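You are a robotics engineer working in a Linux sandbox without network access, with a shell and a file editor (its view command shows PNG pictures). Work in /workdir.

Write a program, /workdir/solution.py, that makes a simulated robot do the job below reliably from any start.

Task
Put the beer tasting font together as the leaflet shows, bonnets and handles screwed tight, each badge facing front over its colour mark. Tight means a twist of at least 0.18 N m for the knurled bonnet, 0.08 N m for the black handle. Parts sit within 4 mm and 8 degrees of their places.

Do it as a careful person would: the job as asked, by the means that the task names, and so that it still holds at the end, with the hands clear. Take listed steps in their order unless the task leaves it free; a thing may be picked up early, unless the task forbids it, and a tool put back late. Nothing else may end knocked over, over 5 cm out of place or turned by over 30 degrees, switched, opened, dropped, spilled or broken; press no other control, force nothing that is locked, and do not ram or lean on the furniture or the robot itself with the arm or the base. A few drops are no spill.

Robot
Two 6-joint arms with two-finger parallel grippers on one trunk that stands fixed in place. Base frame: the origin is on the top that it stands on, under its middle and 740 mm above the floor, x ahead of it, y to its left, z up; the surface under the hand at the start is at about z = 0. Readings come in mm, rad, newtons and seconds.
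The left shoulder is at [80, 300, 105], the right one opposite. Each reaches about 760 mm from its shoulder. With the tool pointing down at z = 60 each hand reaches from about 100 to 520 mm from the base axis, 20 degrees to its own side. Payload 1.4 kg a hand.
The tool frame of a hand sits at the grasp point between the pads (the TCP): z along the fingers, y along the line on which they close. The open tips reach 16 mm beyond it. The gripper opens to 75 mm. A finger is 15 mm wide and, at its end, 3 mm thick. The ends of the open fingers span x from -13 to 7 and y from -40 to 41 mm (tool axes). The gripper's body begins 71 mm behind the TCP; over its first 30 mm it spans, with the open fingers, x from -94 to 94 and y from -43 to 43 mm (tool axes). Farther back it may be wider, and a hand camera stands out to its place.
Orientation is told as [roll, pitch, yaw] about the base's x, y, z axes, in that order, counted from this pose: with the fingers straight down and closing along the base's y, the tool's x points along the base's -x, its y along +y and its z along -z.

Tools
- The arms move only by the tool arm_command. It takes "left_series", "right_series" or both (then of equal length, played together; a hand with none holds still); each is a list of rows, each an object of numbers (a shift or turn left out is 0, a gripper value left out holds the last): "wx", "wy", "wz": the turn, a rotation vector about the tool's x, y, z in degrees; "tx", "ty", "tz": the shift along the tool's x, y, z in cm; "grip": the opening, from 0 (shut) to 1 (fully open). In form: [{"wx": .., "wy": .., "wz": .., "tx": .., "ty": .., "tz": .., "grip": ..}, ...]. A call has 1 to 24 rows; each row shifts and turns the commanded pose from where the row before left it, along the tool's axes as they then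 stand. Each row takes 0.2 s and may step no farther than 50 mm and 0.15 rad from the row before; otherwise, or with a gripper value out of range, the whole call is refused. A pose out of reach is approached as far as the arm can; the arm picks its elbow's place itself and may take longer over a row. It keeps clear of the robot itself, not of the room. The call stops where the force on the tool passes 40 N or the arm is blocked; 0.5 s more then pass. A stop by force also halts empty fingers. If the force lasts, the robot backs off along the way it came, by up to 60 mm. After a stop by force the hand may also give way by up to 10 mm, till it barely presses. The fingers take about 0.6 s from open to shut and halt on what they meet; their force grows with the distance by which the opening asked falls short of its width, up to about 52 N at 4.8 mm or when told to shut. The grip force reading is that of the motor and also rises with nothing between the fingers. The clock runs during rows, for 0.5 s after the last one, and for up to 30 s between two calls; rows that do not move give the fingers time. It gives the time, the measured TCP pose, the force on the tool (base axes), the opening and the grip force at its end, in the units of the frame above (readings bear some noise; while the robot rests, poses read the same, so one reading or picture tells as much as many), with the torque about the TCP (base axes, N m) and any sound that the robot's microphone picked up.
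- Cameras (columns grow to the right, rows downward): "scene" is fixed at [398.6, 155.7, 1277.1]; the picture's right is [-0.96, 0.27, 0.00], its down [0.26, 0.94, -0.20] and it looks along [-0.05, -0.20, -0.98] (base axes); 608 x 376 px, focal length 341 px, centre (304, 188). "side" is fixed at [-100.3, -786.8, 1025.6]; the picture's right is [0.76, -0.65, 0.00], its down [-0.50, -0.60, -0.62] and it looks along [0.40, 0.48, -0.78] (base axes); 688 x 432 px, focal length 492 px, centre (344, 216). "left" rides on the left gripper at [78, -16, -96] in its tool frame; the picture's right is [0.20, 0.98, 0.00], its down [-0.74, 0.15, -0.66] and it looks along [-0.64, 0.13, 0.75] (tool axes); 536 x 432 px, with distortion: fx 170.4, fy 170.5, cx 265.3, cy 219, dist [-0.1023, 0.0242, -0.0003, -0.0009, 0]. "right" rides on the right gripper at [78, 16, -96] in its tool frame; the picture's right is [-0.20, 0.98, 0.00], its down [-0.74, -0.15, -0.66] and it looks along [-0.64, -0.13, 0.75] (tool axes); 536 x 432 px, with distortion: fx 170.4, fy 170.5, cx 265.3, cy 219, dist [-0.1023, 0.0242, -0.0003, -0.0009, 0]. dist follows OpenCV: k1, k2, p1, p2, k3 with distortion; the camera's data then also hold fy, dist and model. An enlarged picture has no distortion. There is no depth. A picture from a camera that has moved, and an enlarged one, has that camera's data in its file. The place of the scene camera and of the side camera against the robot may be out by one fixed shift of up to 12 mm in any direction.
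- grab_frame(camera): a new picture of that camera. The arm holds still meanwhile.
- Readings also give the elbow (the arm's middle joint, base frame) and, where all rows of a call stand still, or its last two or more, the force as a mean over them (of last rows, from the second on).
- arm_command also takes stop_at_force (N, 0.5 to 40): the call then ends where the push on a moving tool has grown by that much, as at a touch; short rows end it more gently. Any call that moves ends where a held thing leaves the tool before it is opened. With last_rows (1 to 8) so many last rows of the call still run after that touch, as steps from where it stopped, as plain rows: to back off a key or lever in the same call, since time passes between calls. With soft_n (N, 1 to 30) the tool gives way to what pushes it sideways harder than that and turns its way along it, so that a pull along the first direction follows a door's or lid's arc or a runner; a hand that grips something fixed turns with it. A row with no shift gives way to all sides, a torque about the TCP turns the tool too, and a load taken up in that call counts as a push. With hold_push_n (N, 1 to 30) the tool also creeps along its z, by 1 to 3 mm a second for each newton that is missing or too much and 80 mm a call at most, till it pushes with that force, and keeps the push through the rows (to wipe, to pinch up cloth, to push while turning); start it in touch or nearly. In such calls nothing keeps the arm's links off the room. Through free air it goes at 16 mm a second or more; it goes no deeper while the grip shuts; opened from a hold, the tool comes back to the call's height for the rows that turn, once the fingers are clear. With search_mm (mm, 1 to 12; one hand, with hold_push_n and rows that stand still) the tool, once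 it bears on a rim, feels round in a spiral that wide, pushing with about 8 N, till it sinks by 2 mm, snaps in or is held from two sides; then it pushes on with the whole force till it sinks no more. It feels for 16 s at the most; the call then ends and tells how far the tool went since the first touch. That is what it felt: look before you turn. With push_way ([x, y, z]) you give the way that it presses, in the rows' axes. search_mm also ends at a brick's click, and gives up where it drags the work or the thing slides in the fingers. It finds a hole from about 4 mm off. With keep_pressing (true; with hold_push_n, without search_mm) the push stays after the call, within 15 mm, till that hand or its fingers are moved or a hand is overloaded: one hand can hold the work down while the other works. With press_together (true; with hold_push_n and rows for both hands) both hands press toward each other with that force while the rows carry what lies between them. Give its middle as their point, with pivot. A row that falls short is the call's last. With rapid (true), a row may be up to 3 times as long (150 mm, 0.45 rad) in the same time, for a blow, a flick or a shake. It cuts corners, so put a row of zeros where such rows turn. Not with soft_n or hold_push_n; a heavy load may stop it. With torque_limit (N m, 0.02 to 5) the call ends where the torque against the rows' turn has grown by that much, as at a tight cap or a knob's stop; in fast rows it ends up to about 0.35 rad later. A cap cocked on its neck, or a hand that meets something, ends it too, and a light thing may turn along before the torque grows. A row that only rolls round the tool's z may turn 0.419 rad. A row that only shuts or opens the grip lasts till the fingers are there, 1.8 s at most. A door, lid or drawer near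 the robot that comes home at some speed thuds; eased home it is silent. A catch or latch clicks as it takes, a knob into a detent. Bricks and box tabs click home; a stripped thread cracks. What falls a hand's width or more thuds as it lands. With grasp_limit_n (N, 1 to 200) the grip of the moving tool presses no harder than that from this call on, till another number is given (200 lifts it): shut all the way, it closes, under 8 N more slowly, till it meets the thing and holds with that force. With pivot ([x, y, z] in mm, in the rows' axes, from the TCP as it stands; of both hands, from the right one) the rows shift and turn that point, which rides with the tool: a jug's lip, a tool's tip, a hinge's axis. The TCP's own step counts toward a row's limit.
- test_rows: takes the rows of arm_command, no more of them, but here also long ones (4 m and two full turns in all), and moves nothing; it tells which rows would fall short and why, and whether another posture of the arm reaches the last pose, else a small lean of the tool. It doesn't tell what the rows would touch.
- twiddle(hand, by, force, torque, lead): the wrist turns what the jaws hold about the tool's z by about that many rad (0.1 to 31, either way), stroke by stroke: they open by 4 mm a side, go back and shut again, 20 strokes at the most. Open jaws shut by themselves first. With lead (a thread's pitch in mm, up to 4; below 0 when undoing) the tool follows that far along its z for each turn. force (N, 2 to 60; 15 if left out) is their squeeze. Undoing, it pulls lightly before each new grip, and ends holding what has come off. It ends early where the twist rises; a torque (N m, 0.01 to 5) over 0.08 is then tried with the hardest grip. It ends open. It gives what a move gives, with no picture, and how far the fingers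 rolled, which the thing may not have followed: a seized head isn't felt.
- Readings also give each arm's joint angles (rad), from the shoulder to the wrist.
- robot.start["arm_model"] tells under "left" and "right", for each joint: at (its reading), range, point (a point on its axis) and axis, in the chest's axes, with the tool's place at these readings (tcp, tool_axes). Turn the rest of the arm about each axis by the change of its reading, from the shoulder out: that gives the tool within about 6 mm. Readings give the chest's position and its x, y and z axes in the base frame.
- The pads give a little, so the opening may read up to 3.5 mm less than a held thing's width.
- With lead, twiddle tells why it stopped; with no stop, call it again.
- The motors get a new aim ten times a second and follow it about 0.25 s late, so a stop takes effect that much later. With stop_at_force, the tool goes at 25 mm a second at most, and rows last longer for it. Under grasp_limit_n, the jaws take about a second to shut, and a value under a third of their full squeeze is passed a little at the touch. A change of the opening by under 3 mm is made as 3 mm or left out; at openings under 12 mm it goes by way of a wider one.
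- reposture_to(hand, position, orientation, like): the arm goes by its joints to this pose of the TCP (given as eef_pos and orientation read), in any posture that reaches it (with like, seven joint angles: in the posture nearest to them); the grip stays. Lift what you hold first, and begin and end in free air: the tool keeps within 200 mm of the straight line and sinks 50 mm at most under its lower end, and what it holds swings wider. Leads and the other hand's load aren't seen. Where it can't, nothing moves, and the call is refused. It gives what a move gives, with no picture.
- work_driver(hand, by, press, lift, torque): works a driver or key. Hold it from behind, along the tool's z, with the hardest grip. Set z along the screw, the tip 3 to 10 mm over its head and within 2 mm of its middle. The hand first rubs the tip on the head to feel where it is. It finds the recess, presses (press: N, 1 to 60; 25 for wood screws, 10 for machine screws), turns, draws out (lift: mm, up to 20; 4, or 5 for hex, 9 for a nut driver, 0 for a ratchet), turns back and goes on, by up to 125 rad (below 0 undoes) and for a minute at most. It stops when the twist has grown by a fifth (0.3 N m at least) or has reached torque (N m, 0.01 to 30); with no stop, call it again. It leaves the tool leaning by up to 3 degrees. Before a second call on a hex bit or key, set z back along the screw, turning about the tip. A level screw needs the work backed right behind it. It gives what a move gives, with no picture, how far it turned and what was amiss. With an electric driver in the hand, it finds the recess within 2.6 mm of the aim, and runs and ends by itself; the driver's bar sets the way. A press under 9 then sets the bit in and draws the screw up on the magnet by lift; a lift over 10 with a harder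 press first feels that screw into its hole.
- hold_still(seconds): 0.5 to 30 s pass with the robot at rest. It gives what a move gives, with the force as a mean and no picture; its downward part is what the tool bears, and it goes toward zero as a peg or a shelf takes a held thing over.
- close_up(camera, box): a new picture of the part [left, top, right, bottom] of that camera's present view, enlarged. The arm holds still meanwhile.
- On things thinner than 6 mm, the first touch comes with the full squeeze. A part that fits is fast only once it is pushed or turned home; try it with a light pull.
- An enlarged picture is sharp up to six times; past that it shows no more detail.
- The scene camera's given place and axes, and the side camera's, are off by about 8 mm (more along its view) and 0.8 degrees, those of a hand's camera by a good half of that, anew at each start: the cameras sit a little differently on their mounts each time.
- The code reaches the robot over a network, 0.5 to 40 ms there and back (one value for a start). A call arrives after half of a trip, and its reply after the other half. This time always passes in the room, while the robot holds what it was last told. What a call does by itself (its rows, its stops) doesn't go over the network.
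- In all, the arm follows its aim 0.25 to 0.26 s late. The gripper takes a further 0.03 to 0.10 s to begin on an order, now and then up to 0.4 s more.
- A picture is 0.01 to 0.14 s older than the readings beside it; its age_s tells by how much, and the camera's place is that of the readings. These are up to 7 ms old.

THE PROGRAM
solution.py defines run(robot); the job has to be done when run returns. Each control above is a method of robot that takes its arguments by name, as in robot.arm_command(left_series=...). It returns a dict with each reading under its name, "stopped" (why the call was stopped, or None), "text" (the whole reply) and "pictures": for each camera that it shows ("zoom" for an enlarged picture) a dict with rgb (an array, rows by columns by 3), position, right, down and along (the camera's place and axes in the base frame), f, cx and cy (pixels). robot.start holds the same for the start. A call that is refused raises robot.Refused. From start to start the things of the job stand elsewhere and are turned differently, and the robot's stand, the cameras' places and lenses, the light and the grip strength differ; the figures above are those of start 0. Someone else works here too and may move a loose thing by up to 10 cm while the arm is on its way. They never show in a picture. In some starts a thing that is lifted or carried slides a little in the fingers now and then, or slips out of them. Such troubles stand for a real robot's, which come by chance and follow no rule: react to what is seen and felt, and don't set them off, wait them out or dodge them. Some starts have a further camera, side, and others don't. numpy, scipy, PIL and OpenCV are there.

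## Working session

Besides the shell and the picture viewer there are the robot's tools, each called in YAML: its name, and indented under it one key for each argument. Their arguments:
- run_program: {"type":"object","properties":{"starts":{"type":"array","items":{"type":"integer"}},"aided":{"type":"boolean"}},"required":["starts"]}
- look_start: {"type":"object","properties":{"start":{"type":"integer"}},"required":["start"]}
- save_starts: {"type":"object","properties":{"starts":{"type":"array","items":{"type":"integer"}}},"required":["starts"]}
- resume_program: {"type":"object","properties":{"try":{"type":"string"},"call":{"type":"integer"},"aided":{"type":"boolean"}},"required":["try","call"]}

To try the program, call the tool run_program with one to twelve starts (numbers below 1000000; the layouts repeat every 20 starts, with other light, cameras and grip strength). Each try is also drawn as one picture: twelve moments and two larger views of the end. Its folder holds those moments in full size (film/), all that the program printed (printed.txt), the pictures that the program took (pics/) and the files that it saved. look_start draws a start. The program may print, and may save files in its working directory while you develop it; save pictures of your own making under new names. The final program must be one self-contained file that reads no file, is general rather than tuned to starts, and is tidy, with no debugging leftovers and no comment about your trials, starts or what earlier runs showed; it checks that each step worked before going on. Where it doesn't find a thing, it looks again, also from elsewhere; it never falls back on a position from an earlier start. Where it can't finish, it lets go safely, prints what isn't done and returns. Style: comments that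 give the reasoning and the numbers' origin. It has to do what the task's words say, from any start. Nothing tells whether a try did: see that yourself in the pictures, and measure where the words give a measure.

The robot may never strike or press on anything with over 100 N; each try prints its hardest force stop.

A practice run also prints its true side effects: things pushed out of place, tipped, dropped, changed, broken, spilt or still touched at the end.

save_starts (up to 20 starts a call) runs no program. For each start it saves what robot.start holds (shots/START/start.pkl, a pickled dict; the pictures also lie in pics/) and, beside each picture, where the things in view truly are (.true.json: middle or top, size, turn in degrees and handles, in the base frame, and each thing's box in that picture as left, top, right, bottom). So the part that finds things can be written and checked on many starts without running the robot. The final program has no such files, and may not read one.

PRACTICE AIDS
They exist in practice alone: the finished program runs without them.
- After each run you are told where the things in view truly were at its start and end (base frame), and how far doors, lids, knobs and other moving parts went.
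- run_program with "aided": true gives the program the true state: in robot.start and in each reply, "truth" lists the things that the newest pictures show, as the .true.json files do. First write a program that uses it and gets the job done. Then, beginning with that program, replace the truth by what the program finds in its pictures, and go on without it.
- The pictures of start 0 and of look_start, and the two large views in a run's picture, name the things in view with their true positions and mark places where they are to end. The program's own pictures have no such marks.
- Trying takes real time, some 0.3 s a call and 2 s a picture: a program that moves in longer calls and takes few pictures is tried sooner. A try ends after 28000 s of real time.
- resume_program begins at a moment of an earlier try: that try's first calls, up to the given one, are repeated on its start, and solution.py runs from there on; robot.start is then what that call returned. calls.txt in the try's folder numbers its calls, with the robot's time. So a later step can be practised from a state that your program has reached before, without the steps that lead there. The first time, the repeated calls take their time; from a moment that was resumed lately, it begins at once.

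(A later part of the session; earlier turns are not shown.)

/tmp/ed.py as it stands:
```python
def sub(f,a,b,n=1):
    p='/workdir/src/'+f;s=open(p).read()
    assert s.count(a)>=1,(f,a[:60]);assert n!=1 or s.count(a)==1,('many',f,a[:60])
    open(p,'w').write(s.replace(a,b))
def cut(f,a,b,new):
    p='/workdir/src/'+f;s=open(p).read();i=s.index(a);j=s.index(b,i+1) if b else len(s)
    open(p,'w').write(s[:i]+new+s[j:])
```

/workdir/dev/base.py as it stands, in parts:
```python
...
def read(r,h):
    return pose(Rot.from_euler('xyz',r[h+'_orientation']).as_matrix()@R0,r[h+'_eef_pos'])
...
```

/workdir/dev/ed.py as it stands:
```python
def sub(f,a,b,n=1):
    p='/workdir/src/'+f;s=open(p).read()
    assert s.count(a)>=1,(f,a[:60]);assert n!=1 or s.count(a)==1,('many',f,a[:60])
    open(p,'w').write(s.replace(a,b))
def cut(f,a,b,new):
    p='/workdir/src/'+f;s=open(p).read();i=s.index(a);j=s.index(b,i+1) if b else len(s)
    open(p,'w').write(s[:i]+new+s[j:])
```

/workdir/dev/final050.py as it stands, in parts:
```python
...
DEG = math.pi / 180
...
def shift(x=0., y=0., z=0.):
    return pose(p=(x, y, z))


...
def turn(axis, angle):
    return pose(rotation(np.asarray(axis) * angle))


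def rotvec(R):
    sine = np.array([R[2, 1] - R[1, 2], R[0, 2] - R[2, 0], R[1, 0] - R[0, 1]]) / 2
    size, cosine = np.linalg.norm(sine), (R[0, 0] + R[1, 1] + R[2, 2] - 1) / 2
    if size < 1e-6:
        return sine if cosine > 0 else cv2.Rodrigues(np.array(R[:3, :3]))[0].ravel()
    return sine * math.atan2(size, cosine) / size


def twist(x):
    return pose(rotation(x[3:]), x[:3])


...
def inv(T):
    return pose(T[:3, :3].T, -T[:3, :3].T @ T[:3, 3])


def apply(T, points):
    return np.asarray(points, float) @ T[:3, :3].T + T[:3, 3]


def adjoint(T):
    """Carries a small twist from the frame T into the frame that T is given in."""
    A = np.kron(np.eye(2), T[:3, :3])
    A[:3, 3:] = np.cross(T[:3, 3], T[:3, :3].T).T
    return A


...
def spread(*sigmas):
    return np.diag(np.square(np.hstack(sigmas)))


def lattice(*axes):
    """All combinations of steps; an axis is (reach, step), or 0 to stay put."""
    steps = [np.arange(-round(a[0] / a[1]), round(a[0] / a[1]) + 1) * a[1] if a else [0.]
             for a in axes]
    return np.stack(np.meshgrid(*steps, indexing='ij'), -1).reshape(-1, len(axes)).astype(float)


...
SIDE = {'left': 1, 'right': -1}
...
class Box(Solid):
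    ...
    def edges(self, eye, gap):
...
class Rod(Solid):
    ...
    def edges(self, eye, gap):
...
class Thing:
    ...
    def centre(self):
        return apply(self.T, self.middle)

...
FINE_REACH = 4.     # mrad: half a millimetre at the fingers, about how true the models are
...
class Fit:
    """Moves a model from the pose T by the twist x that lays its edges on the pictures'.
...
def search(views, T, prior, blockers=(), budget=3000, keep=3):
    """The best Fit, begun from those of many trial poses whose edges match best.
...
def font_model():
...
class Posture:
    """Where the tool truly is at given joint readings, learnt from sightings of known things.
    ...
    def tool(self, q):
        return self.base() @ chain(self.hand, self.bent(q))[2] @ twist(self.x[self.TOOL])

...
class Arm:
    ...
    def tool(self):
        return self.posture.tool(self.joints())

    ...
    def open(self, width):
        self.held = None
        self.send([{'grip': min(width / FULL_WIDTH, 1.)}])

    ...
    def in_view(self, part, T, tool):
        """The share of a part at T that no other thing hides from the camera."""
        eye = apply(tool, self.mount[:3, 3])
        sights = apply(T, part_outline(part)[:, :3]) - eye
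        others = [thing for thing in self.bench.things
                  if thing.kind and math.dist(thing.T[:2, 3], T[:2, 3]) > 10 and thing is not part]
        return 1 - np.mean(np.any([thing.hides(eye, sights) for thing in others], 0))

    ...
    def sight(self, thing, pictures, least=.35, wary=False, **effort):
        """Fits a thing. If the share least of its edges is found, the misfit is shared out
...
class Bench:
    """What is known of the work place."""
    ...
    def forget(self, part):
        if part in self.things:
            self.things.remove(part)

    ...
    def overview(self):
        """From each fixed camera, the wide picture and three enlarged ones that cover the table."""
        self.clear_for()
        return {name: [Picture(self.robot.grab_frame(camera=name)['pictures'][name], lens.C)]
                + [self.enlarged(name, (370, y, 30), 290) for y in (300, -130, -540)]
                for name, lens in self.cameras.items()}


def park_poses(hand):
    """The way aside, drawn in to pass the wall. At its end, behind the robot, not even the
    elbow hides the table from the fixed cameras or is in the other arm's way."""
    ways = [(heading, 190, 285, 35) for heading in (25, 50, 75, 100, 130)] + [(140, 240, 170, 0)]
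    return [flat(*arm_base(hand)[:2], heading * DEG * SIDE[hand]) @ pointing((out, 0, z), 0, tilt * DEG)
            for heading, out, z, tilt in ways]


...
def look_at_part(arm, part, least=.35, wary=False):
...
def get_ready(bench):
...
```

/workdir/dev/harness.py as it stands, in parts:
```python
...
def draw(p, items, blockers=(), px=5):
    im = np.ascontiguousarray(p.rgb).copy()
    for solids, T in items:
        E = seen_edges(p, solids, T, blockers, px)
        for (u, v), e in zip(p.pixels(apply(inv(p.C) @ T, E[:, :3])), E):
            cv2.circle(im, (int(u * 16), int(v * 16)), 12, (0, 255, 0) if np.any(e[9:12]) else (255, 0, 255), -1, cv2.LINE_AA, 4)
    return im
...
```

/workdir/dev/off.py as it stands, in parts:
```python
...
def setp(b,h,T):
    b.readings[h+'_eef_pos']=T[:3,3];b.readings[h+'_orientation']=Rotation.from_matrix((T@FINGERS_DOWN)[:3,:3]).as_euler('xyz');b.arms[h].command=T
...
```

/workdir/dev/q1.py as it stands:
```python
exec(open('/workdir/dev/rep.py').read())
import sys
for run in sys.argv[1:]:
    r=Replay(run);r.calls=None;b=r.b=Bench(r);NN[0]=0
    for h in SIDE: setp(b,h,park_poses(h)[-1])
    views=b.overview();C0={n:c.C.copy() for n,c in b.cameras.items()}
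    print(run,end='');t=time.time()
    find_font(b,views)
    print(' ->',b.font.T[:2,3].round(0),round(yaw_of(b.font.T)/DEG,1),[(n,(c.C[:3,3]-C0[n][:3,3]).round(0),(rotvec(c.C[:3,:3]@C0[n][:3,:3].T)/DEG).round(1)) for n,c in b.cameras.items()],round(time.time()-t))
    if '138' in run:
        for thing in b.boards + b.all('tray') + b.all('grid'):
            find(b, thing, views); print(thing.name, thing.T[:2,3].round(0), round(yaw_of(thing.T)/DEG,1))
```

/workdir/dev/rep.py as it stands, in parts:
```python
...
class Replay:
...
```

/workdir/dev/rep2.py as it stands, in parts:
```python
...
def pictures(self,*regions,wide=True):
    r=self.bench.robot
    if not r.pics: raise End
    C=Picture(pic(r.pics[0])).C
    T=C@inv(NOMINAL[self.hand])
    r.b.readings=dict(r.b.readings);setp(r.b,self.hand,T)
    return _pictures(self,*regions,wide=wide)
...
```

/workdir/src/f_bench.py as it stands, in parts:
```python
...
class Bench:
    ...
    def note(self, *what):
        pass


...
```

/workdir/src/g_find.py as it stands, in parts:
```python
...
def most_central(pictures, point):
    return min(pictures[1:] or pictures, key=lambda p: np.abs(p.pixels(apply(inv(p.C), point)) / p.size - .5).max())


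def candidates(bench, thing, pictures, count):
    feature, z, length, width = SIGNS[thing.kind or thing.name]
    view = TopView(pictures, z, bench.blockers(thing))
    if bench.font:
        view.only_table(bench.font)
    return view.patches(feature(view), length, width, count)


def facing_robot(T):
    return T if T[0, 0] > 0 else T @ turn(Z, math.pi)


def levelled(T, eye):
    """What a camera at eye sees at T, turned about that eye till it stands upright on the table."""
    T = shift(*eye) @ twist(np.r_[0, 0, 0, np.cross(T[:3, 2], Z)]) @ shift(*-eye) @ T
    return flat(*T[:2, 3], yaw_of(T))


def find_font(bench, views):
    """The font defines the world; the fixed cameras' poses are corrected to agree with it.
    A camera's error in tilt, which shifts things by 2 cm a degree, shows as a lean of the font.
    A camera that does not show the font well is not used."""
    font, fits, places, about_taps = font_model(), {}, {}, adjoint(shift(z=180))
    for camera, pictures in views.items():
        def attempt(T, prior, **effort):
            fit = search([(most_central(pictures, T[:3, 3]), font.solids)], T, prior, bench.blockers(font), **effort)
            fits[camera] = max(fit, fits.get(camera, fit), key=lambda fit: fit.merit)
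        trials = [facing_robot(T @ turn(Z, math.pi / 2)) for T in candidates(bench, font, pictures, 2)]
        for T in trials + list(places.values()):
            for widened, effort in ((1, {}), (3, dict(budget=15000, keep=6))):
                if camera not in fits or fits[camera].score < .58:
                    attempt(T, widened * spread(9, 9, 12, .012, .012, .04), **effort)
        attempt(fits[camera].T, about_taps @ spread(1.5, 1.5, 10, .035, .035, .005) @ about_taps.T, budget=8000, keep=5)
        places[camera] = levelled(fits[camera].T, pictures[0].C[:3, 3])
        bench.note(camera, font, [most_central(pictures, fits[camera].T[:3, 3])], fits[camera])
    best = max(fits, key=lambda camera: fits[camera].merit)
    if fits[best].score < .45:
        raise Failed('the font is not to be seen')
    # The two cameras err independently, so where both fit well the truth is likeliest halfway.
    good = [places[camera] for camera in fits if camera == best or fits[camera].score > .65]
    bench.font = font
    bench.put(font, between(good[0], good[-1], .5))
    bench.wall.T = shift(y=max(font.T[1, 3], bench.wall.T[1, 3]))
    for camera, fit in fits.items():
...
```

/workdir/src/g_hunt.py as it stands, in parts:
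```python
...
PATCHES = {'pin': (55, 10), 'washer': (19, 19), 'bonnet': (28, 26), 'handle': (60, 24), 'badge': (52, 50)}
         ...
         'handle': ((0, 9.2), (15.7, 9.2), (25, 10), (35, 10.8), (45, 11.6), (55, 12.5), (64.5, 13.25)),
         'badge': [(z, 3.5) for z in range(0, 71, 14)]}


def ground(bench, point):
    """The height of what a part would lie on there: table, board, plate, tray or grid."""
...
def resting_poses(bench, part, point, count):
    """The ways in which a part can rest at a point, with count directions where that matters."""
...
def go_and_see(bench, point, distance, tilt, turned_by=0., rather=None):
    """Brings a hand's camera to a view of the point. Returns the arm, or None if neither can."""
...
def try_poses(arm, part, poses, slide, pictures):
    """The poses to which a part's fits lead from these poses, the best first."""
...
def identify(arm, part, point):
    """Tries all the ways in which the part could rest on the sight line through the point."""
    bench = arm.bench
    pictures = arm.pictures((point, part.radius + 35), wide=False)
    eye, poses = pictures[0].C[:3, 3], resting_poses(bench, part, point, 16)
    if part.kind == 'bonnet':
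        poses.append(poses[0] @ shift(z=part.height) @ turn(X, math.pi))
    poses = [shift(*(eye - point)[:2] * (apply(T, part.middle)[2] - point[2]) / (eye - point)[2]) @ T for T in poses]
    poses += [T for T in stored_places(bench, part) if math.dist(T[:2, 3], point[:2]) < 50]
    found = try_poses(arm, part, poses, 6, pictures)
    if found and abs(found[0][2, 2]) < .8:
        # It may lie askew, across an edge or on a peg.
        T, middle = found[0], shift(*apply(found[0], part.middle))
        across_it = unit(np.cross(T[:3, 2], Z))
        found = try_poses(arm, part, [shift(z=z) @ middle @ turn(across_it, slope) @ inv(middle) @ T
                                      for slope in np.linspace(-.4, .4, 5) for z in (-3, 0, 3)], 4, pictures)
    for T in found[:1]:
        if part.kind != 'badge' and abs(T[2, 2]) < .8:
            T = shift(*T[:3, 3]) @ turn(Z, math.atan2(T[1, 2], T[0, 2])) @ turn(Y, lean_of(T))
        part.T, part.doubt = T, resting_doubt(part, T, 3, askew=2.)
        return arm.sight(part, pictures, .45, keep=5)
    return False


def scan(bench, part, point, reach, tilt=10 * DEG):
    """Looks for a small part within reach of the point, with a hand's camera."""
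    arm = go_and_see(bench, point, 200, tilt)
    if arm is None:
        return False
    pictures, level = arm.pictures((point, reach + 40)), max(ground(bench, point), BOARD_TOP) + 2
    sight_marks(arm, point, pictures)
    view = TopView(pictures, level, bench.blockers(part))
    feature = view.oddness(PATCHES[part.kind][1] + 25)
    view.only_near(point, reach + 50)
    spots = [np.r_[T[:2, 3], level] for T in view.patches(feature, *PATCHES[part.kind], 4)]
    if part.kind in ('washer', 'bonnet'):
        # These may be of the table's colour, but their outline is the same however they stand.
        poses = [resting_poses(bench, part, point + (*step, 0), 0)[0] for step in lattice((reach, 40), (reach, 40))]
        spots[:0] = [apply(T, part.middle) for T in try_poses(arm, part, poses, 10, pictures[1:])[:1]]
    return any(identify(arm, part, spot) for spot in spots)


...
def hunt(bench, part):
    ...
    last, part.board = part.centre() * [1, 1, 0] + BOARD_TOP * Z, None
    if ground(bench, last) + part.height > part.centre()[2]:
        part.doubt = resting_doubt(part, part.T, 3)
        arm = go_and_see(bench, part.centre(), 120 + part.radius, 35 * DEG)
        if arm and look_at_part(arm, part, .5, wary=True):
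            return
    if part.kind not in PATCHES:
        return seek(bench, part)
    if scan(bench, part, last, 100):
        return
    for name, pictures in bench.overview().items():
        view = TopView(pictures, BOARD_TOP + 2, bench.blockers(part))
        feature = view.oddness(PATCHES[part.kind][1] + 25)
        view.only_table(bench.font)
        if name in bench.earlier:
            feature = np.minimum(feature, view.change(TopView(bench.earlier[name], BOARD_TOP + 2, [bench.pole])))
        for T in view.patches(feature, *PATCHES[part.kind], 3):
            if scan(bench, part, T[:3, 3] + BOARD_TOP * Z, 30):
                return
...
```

```bash
cd /workdir; python3 - <<'E'
exec(open('/workdir/dev/ed.py').read())
sub('g_hunt.py','''    """Tries all the ways in which the part could rest on the sight line through the point."""''','''    """Tries all the ways in which the part could rest on the sight line through the point.
    Returns how sure a find is: SURE, LIKELY or 0."""''')
sub('g_hunt.py','''        return arm.sight(part, pictures, .45, keep=5)
    return False
''','''        return next((least for least in (SURE, LIKELY) if arm.sight(part, pictures, least, keep=5)), 0.)
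    return 0.


def holds_up(bench, part):
    """A chance fit, to a bolt or to the plate's edge, does not hold up from another side."""
    for turned_by in (.6, -.6):
        arm = go_and_see(bench, part.centre(), 120 + part.radius, 35 * DEG, turned_by)
        if not arm or look_at_part(arm, part, LIKELY) or arm.in_view(part, part.T, arm.tool()) < .5:
            return True
    LOG('refuted', part.name, part.centre())
    bench.forget(part)
    return False
''')
sub('g_hunt.py','''        poses = [resting_poses(bench, part, point + (*step, 0), 0)[0] for step in lattice((reach, 40), (reach, 40))]
        spots[:0] = [apply(T, part.middle) for T in try_poses(arm, part, poses, 10, pictures[1:])[:1]]
    return any(identify(arm, part, spot) for spot in spots)
''','''        steps = lattice(*[(reach, min(reach / 2, 33))] * 2)
        poses = [resting_poses(bench, part, point + (*step, 0), 0)[0] for step in steps]
        spots[:0] = [apply(T, part.middle) for T in try_poses(arm, part, poses, 10, pictures[1:])[:1]]
    for spot in spots:
        found = identify(arm, part, spot)
        if found == SURE or found and holds_up(bench, part):
            return True
        if found:
            arm = go_and_see(bench, point, 200, tilt) or arm
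    return False
''')
sub('g_hunt.py','''    if scan(bench, part, last, 100):
        return
''','''    # Washers and bonnets show too few edges in a view of the whole neighbourhood to be sure of them.
    if any(scan(bench, part, last, reach) for reach in (30, 100)[part.kind not in ('washer', 'bonnet'):]):
        return
''')
sub('g_hunt.py','''         'badge': [(z, 3.5) for z in range(0, 71, 14)]}
''','''         'badge': [(z, 3.5) for z in range(0, 71, 14)]}
# Shares of a part's edges. Among the many poses that a search tries, chance fits reach about 0.5.
SURE, LIKELY = .6, .45
''')
E
cat > dev/e24.py <<'E'
def experiment(robot):
    b=Bench(robot); get_ready(b)
    for p in b.parts:
        if p.board is None and p.kind in PATCHES: print(p.name,p.centre().round(0),p.T[:3,2].round(2))
    print('font',b.font.T[:2,3].round(0), 'base', [a.posture.x[Posture.BASE].round(2) for a in b.arms.values()])
E
./mk dev/e24.py; ls runs/050_start128/pics/*.png | wc -l; python3 - <<'E'
import re
L=[l.split() for l in open('/workdir/runs/050_start128/calls.txt')]
print([ (l[0],l[1]) for l in L if l[3]=='hold_still'])
E
```

```text
403
[('604', '872.7'), ('605', '873.7'), ('1142', '1759.3'), ('1143', '1760.3'), ('1164', '1817.2'), ('1165', '1818.2'), ('1184', '1874.2'), ('1185', '1875.2'), ('1204', '1929.8'), ('1205', '1930.8')]
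```

run_program:
  starts: [129,138]
  aided: true

```text
start 129: the program ran to its end; ended at 152 s after 90 calls; force stops 0; side effects: none; picture: runs/051_start129/film.png
truly, at the start (base frame, mm): ball pin middle [274.0, 59.0, 43.0], turned -91.0 degrees; nylon washer middle [275.0, 104.0, 21.0], turned -91.0 degrees; yellow beer badge middle [437.0, -447.0, 48.0], turned -91.0 degrees; ball pin middle [349.0, 57.0, 43.0], turned -91.0 degrees; nylon washer middle [350.0, 102.0, 21.0], turned -91.0 degrees; blue beer badge middle [512.0, -448.0, 48.0], turned -91.0 degrees; ball pin middle [424.0, 56.0, 43.0], turned -91.0 degrees; nylon washer middle [425.0, 101.0, 21.0], turned -91.0 degrees; red beer badge middle [362.0, -446.0, 48.0], turned -91.0 degrees; narrow drip tray middle [359.0, 349.0, 11.0], turned 8.0 degrees; drip grid middle [232.0, -554.0, 7.0], turned -169.0 degrees; knurled bonnet middle [276.0, 148.0, 18.0], turned -91.0 degrees; black handle middle [363.0, -373.0, 48.0], turned -91.0 degrees; knurled bonnet middle [351.0, 146.0, 18.0], turned -91.0 degrees; black handle middle [438.0, -374.0, 48.0], turned -91.0 degrees; knurled bonnet middle [444.0, 161.0, 18.0], turned 19.0 degrees
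truly, at the end (base frame, mm): ball pin middle [274.0, 59.0, 43.0], turned -91.0 degrees; nylon washer middle [275.0, 104.0, 21.0], turned -91.0 degrees; yellow beer badge middle [437.0, -447.0, 48.0], turned -91.0 degrees; ball pin middle [349.0, 57.0, 43.0], turned -91.0 degrees; nylon washer middle [350.0, 102.0, 21.0], turned -91.0 degrees; blue beer badge middle [512.0, -448.0, 48.0], turned -91.0 degrees; ball pin middle [424.0, 56.0, 43.0], turned -91.0 degrees; nylon washer middle [425.0, 101.0, 21.0], turned -91.0 degrees; red beer badge middle [362.0, -446.0, 48.0], turned -91.0 degrees; narrow drip tray middle [359.0, 349.0, 11.0], turned 8.0 degrees; drip grid middle [232.0, -554.0, 7.0], turned -169.0 degrees; knurled bonnet middle [276.0, 148.0, 18.0], turned -91.0 degrees; black handle middle [363.0, -373.0, 48.0], turned -91.0 degrees; knurled bonnet middle [351.0, 146.0, 18.0], turned -91.0 degrees; black handle middle [438.0, -374.0, 48.0], turned -91.0 degrees; knurled bonnet middle [444.0, 161.0, 18.0], turned 19.0 degrees
bonnet [442. 156.  17.] [0.   0.01 1.  ]
font [ 444. -155.] base [array([ 0.  , -7.38,  0.86, -0.  , -0.  , -0.  ]), array([-4.79, -4.56,  2.01, -0.  , -0.01, -0.  ])]

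start 138: the program ran to its end; ended at 57 s after 35 calls; force stops 0; side effects: none; picture: runs/051_start138/film.png
truly, at the start (base frame, mm): ball pin middle [161.0, 152.0, 43.0], turned -105.0 degrees; yellow beer badge middle [323.0, -388.0, 48.0], turned -92.0 degrees; ball pin middle [234.0, 133.0, 43.0], turned -105.0 degrees; blue beer badge middle [398.0, -391.0, 48.0], turned -92.0 degrees; ball pin middle [306.0, 114.0, 43.0], turned -105.0 degrees; nylon washer middle [318.0, 158.0, 21.0], turned -105.0 degrees; red beer badge middle [248.0, -385.0, 48.0], turned -92.0 degrees; narrow drip tray middle [276.0, 374.0, 11.0], turned -172.0 degrees; drip grid middle [272.0, -523.0, 7.0], turned -10.0 degrees; knurled bonnet middle [184.0, 238.0, 18.0], turned -105.0 degrees; black handle middle [251.0, -312.0, 48.0], turned -92.0 degrees; knurled bonnet middle [271.0, 219.0, 18.0], turned 157.0 degrees; black handle middle [339.0, -299.0, 21.0], turned 48.0 degrees; knurled bonnet middle [329.0, 200.0, 18.0], turned -105.0 degrees; black handle middle [401.0, -318.0, 48.0], turned -92.0 degrees; handle board middle [324.0, -360.0, 13.0], turned -92.0 degrees
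truly, at the end (base frame, mm): yellow beer badge middle [323.0, -388.0, 48.0], turned -92.0 degrees; blue beer badge middle [398.0, -391.0, 48.0], turned -92.0 degrees; red beer badge middle [248.0, -385.0, 48.0], turned -92.0 degrees; narrow drip tray middle [276.0, 374.0, 11.0], turned -172.0 degrees; drip grid middle [272.0, -523.0, 7.0], turned -10.0 degrees; knurled bonnet middle [184.0, 238.0, 18.0], turned -105.0 degrees; black handle middle [251.0, -312.0, 48.0], turned -92.0 degrees; knurled bonnet middle [271.0, 219.0, 18.0], turned 157.0 degrees; black handle middle [339.0, -299.0, 21.0], turned 48.0 degrees; knurled bonnet middle [329.0, 200.0, 18.0], turned -105.0 degrees; black handle middle [401.0, -318.0, 48.0], turned -92.0 degrees; parts board middle [245.0, 177.0, 13.0], turned -105.0 degrees; handle board middle [324.0, -360.0, 13.0], turned -92.0 degrees
<run_path>.Failed: the left hand does not see the font
```

```bash
cd /workdir; grep -v "^ \|Traceback" runs/051_start138/log.txt | cut -c1-130 | head -20; python3 - <<'E'
from PIL import Image
import glob
fs=sorted(glob.glob('/workdir/runs/051_start138/fits/*left_font.jpg'))[:2]
W=Image.new('RGB',(1072,868))
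for i,n in enumerate(fs): W.paste(Image.open(n),(0,i*434))
W.save('/tmp/m.png')
E
```

```text
[12] fit 1 scene font 0.58 268 x [-0.37 -1.02  1.13] [-0.36  0.25 -0.  ] sd [0.72 1.39 4.34]
[12] fit 2 side font 0.31 128 x [-0.71  1.37  0.37] [ 0.4   0.16 -0.01] sd [2.16 2.35 0.91]
[12] fit 3 scene leaflet 0.55 43 x [-83.24  32.83  -0.11] [-0.04  0.01  2.93] sd [2.77 3.2  4.67]
[12] fit 4 scene leaflet 0.42 23 x [ -28.25 -109.93    0.12] [ 0.02 -0.   -0.03] sd [3.63 3.71 4.95]
[12] fit 5 scene parts board 0.87 186 x [-0.73  1.1   0.27] [-0.   -0.   -1.58] sd [0.86 0.56 1.96]
[12] fit 6 scene handle board 0.37 45 x [ 2.7   0.14 -0.11] [-0.   -0.    0.28] sd [1.78 1.78 1.98]
[12] fit 7 scene tray 0.85 88 x [ 0.24  0.83 -0.11] [-0.    0.   -1.77] sd [1.75 0.75 1.98]
[12] fit 8 scene grid 0.72 88 x [ 6.32 -2.45  2.77] [ 0.   -0.09  0.13] sd [0.94 1.33 1.92]
[26] fit 9 left font 0.29 171 x [-40.03  -0.92  -7.46] [ 0.11  3.13 -2.37] sd [0.72 1.23 0.64]
[29] fit 10 left font 0.32 172 x [-49.02 -11.28  -3.64] [-0.16  3.04 -3.37] sd [0.69 1.03 0.76]
[32] fit 11 left font 0.29 179 x [-46.25   9.69  -7.83] [-0.16  4.37 -1.24] sd [0.6  1.1  0.58]
[35] fit 12 left font 0.24 128 x [ -7.87  33.38 -18.  ] [2.26 1.02 0.89] sd [1.   1.21 0.91]
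<run_path>.Failed: the left hand does not see the font

[35] checkpoint 35
```

View /tmp/m.png

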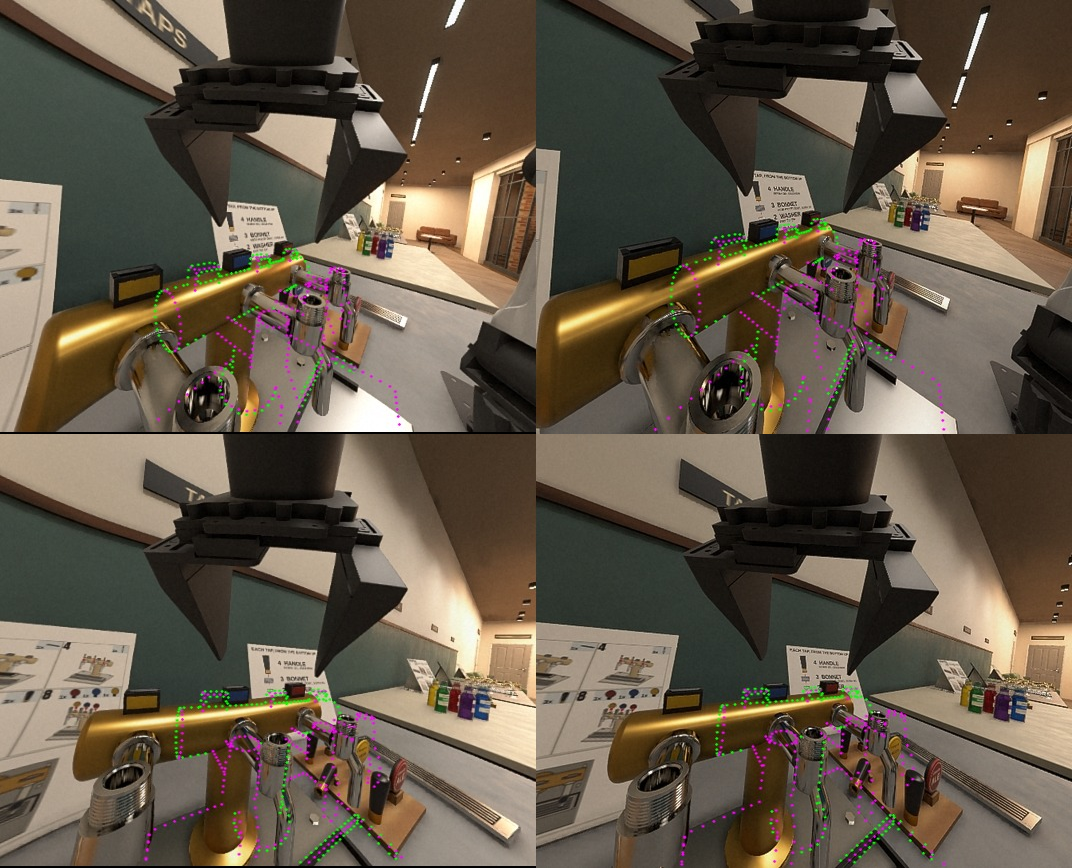

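```bash
cd /workdir; python3 - <<'E'
exec(open('/workdir/dev/ed.py').read())
cut('g_find.py','def find_font','    best = max(fits, key=lambda camera','''def fit_font(bench, font, pictures, trials):
    """The font's best fit in one fixed camera's pictures. The taps and the header settle it at
    first; the camera's tilt then shifts the plate against them, by 3 mm a degree."""
    fit, blockers, taps = None, bench.blockers(font), shift(z=180)
    for T, (widened, effort) in itertools.product(trials, ((1, {}), (3, dict(budget=15000, keep=6)))):
        if not fit or fit.score < .58:
            other = search([(most_central(pictures, T[:3, 3]), font.solids)], T,
                           widened * spread(9, 9, 12, .012, .012, .04), blockers, **effort)
            fit = max(other, fit or other, key=lambda fit: fit.merit)
    views = [(most_central(pictures, fit.T[:3, 3]), font.solids)]
    prior = adjoint(taps) @ spread(2, 2, 12, .02, .02, .006) @ adjoint(taps).T
    tilted = [Fit(views, fit.T @ taps @ twist(tilt) @ inv(taps), prior, (8, 6, FINE_REACH, FINE_REACH), blockers)
              for tilt in lattice(0, 0, 0, (.075, .025), (.075, .025), 0)]
    return max([fit] + tilted, key=lambda fit: fit.merit)


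def find_font(bench, views):
    """The font defines the world; the fixed cameras' poses are corrected to agree with it.
    A camera's error in tilt, which shifts things by 2 cm a degree, shows as a lean of the font.
    A camera that does not show the font well is not used."""
    font, fits, places = font_model(), {}, {}
    for camera, pictures in views.items():
        trials = [facing_robot(T @ turn(Z, math.pi / 2)) for T in candidates(bench, font, pictures, 2)]
        fits[camera] = fit_font(bench, font, pictures, trials + list(places.values()))
        places[camera] = levelled(fits[camera].T, pictures[0].C[:3, 3])
        bench.note(camera, font, [most_central(pictures, fits[camera].T[:3, 3])], fits[camera])
''')
E
sed -i 's/if .138. in run:/if 0:/' dev/q1.py
export OMP_NUM_THREADS=1 OPENBLAS_NUM_THREADS=1; python dev/q1.py 050_start138 050_start125 050_start131 050_start145 050_start147 050_start149 041_start63 > /tmp/o1 2>&1 & python dev/q1.py 051_start138 050_start128 050_start129 050_start137 047_start118 047_start126 047_start113 >/tmp/o2 2>&1; wait; cat /tmp/o1 /tmp/o2 | sed 's/array//g' | cut -c1-170
```

```text
050_start138 #1fon.69/308^11 #2fon.72/198^1 -> [365. -94.] 1.8 [('scene', ([-5.,  7., -5.]), ([ 4. ,  0. , -0.6])), ('side', ([ 15., -14.,  -8.]), ([ 0. , -0.3,  0.6]))] 
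050_start125 #1fon.72/347^4 #2fon.85/438^4 -> [ 446. -141.] 0.4 [('scene', ([-13.,   4.,  -1.]), ([ 0.9, -0.1,  0. ])), ('side', ([ 12.,  -4., -14.]), ([ 0.4, -0.2, -0. ]
050_start131 #1fon.71/303^4 #2fon.83/443^3 -> [403. -59.] -0.3 [('scene', ([  5., -10.,   1.]), ([ 0. ,  1. , -0.3])), ('side', ([ -5.,   6., -16.]), ([-0.2, -0.7,  0.3])
050_start145 #1fon.82/386^4 #2fon.85/439^0 -> [ 445. -137.] -0.0 [('scene', ([-0.,  1., -9.]), ([-0.8, -0.1, -0.1])), ('side', ([ 2., -1., -7.]), ([0. , 0.3, 0.1]))] 9
050_start147 #1fon.76/367^0 #2fon.73/371^4 -> [ 383. -100.] -0.2 [('scene', ([ -2.,  -2., -13.]), ([-0.1, -0.2,  0.3])), ('side', ([ 1., -1., -7.]), ([ 0. ,  0.1, -0.3]))
050_start149 #1fon.78/344^4 #2fon.82/451^1 -> [ 451. -153.] 0.1 [('scene', ([-0.,  3., -4.]), ([ 0. , -0.7,  0.2])), ('side', ([-1., -1., -6.]), ([ 0.1, -0.4, -0.2]))] 7
041_start63 #1fon.77/346^8 #2fon.73/257^0 -> [ 459. -155.] -0.5 [('scene', ([ 4., -3., -8.]), ([-0.1, -1.2,  0. ])), ('side', ([-4.,  3., -6.]), ([-0. ,  0.1, -0. ]))] 9
051_start138 #1fon.60/271^3 #2fon.32/125^1 -> [ 386. -166.] 2.5 [('scene', ([-0., -0., -9.]), ([ 0.9, -0.6, -0. ]))] 9
050_start128 #1fon.79/378^4 #2fon.78/333^3 -> [448. -53.] 0.2 [('scene', ([ 1., -3., -3.]), ([0.5, 0.7, 0.1])), ('side', ([ -3.,   3., -13.]), ([ 0.6,  0. , -0.1]))] 9
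050_start129 #1fon.76/361^1 #2fon.88/461^4 -> [ 444. -155.] 0.1 [('scene', ([ -2.,   2., -12.]), ([ 0.1, -0.4, -0.2])), ('side', ([-0., -4., -5.]), ([-0. , -0.3,  0.2]))]
050_start137 #1fon.87/412^1 #2fon.79/419^0 -> [ 450. -150.] -0.2 [('scene', ([-8.,  5., -1.]), ([-0. , -0.5, -0.2])), ('side', ([  9.,  -5., -13.]), ([-0.2, -0.1,  0.2]))
047_start118 #1fon.80/350^6 #2fon.86/458^5 -> [ 355. -100.] 0.1 [('scene', ([ -1.,  -3., -15.]), ([-0.2, -0.5,  0.5])), ('side', ([-0.,  7., -3.]), ([-0.1, -0.2, -0.5]))]
047_start126 #1fon.75/347^3 #2fon.72/102^1 -> [417. -96.] 0.2 [('scene', ([ -3.,   5., -17.]), ([ 0.1, -0.2, -0. ])), ('side', ([  4.,  -5., -13.]), ([ 0.1, -0.2,  0. ]))
047_start113 #1fon.80/365^4 #2fon.80/344^10 -> [461. -51.] -0.1 [('scene', ([ 1., -5., -6.]), ([-0.1,  0.5, -0.1])), ('side', ([-0.,  4., -8.]), ([-0. ,  0.2,  0.1]))] 9
```

```bash
cd /workdir; cat > dev/q4.py <<'E'
exec(open('/workdir/dev/rep.py').read())
r=Replay(sys.argv[1]);r.calls=None;b=r.b=Bench(r)
for h in SIDE: setp(b,h,park_poses(h)[-1])
views=b.overview();font=font_model();pictures=views['scene'];bl=b.blockers(font)
T=facing_robot(candidates(b,font,pictures,2)[0]@turn(Z,math.pi/2))
vs=[(most_central(pictures,T[:3,3]),font.solids)]
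def show(n,f): print(n,f.T[:3,3].round(0),apply(f.T,(0,0,180)).round(0),(rotvec(f.T[:3,:3])/DEG).round(1),round(f.score,2),round(f.hits),round(f.merit),levelled(f.T,pictures[0].C[:3,3])[:2,3].round(0))
fit=search(vs,T,spread(9,9,12,.012,.012,.04),bl);show('first',fit)
taps=shift(z=180);prior = adjoint(taps) @ spread(2, 2, 12, .02, .02, .006) @ adjoint(taps).T
fs=[Fit(vs, fit.T @ taps @ twist(t) @ inv(taps), prior, (8, 6, 4, 4), bl) for t in lattice(0, 0, 0, (.1, .025), (.05, .025), 0)]
for f in sorted(fs,key=lambda f:-f.merit)[:3]: show('a',f)
prior = adjoint(taps) @ spread(4, 4, 20, .02, .02, .01) @ adjoint(taps).T
fs=[search(vs, fit.T @ taps @ twist(t) @ inv(taps), prior, bl,budget=500,keep=1) for t in lattice(0, 0, 0, (.075, .025), (.05, .025), 0)]
for f in sorted(fs,key=lambda f:-f.merit)[:3]: show('b',f)
cv2.imwrite(f'/tmp/n{sys.argv[1][:3]}.png',draw(vs[0][0],[(font.solids,max(fs,key=lambda f:f.merit).T)],bl)[...,::-1])
E
export OMP_NUM_THREADS=1 OPENBLAS_NUM_THREADS=1; python dev/q4.py 050_start138 > /tmp/o1 2>&1 & python dev/q4.py 051_start138 >/tmp/o2 2>&1; wait; cat /tmp/o1 /tmp/o2; python3 -c "
from PIL import Image
W=Image.new('RGB',(600,300))
for i,n in enumerate(('050','051')): W.paste(Image.open(f'/tmp/n{n}.png').crop((200,0,500,300)),(300*i,0))
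W.resize((1200,600),3).save('/tmp/m.png')"
```

```text
first [ 372. -173.   10.] [ 373. -174.  190.] [0.1 0.4 2.4] 0.61 256 116 [ 380. -176.]
a [ 373. -186.   24.] [ 372. -171.  204.] [-4.8 -0.1  2.4] 0.74 314 173 [369. -84.]
a [ 373. -185.   21.] [ 373. -173.  201.] [-4.   0.   2.4] 0.73 308 167 [ 372. -100.]
a [ 373. -184.   22.] [ 373. -174.  202.] [-3.5  0.1  2.5] 0.73 307 166 [ 373. -110.]
b [ 373. -184.   34.] [ 372. -171.  213.] [-4.1 -0.4  2.5] 0.81 346 204 [363. -98.]
b [ 373. -184.   32.] [ 372. -171.  211.] [-4.  -0.1  2.5] 0.8 339 198 [369. -98.]
b [ 373. -184.   33.] [ 372. -171.  212.] [-4.  -0.2  2.5] 0.8 332 194 [366. -98.]
first [ 373. -184.   10.] [ 374. -184.  190.] [-0.   0.4  2.5] 0.61 259 117 [ 382. -183.]
a [ 372. -185.   12.] [ 374. -183.  192.] [-0.9  0.7  2.5] 0.64 271 130 [ 386. -166.]
a [ 372. -186.   11.] [ 375. -182.  191.] [-1.   0.9  2.5] 0.64 269 128 [ 391. -165.]
a [ 373. -185.   12.] [ 374. -182.  192.] [-0.9  0.3  2.4] 0.63 268 127 [ 380. -165.]
b [ 373. -185.   20.] [ 373. -179.  200.] [-2.   0.1  2.4] 0.68 288 146 [ 374. -143.]
b [ 373. -185.   17.] [ 374. -179.  197.] [-1.9  0.5  2.4] 0.66 277 137 [ 383. -145.]
b [ 372. -185.   14.] [ 374. -181.  194.] [-1.2  0.6  2.5] 0.66 278 137 [ 386. -160.]
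```

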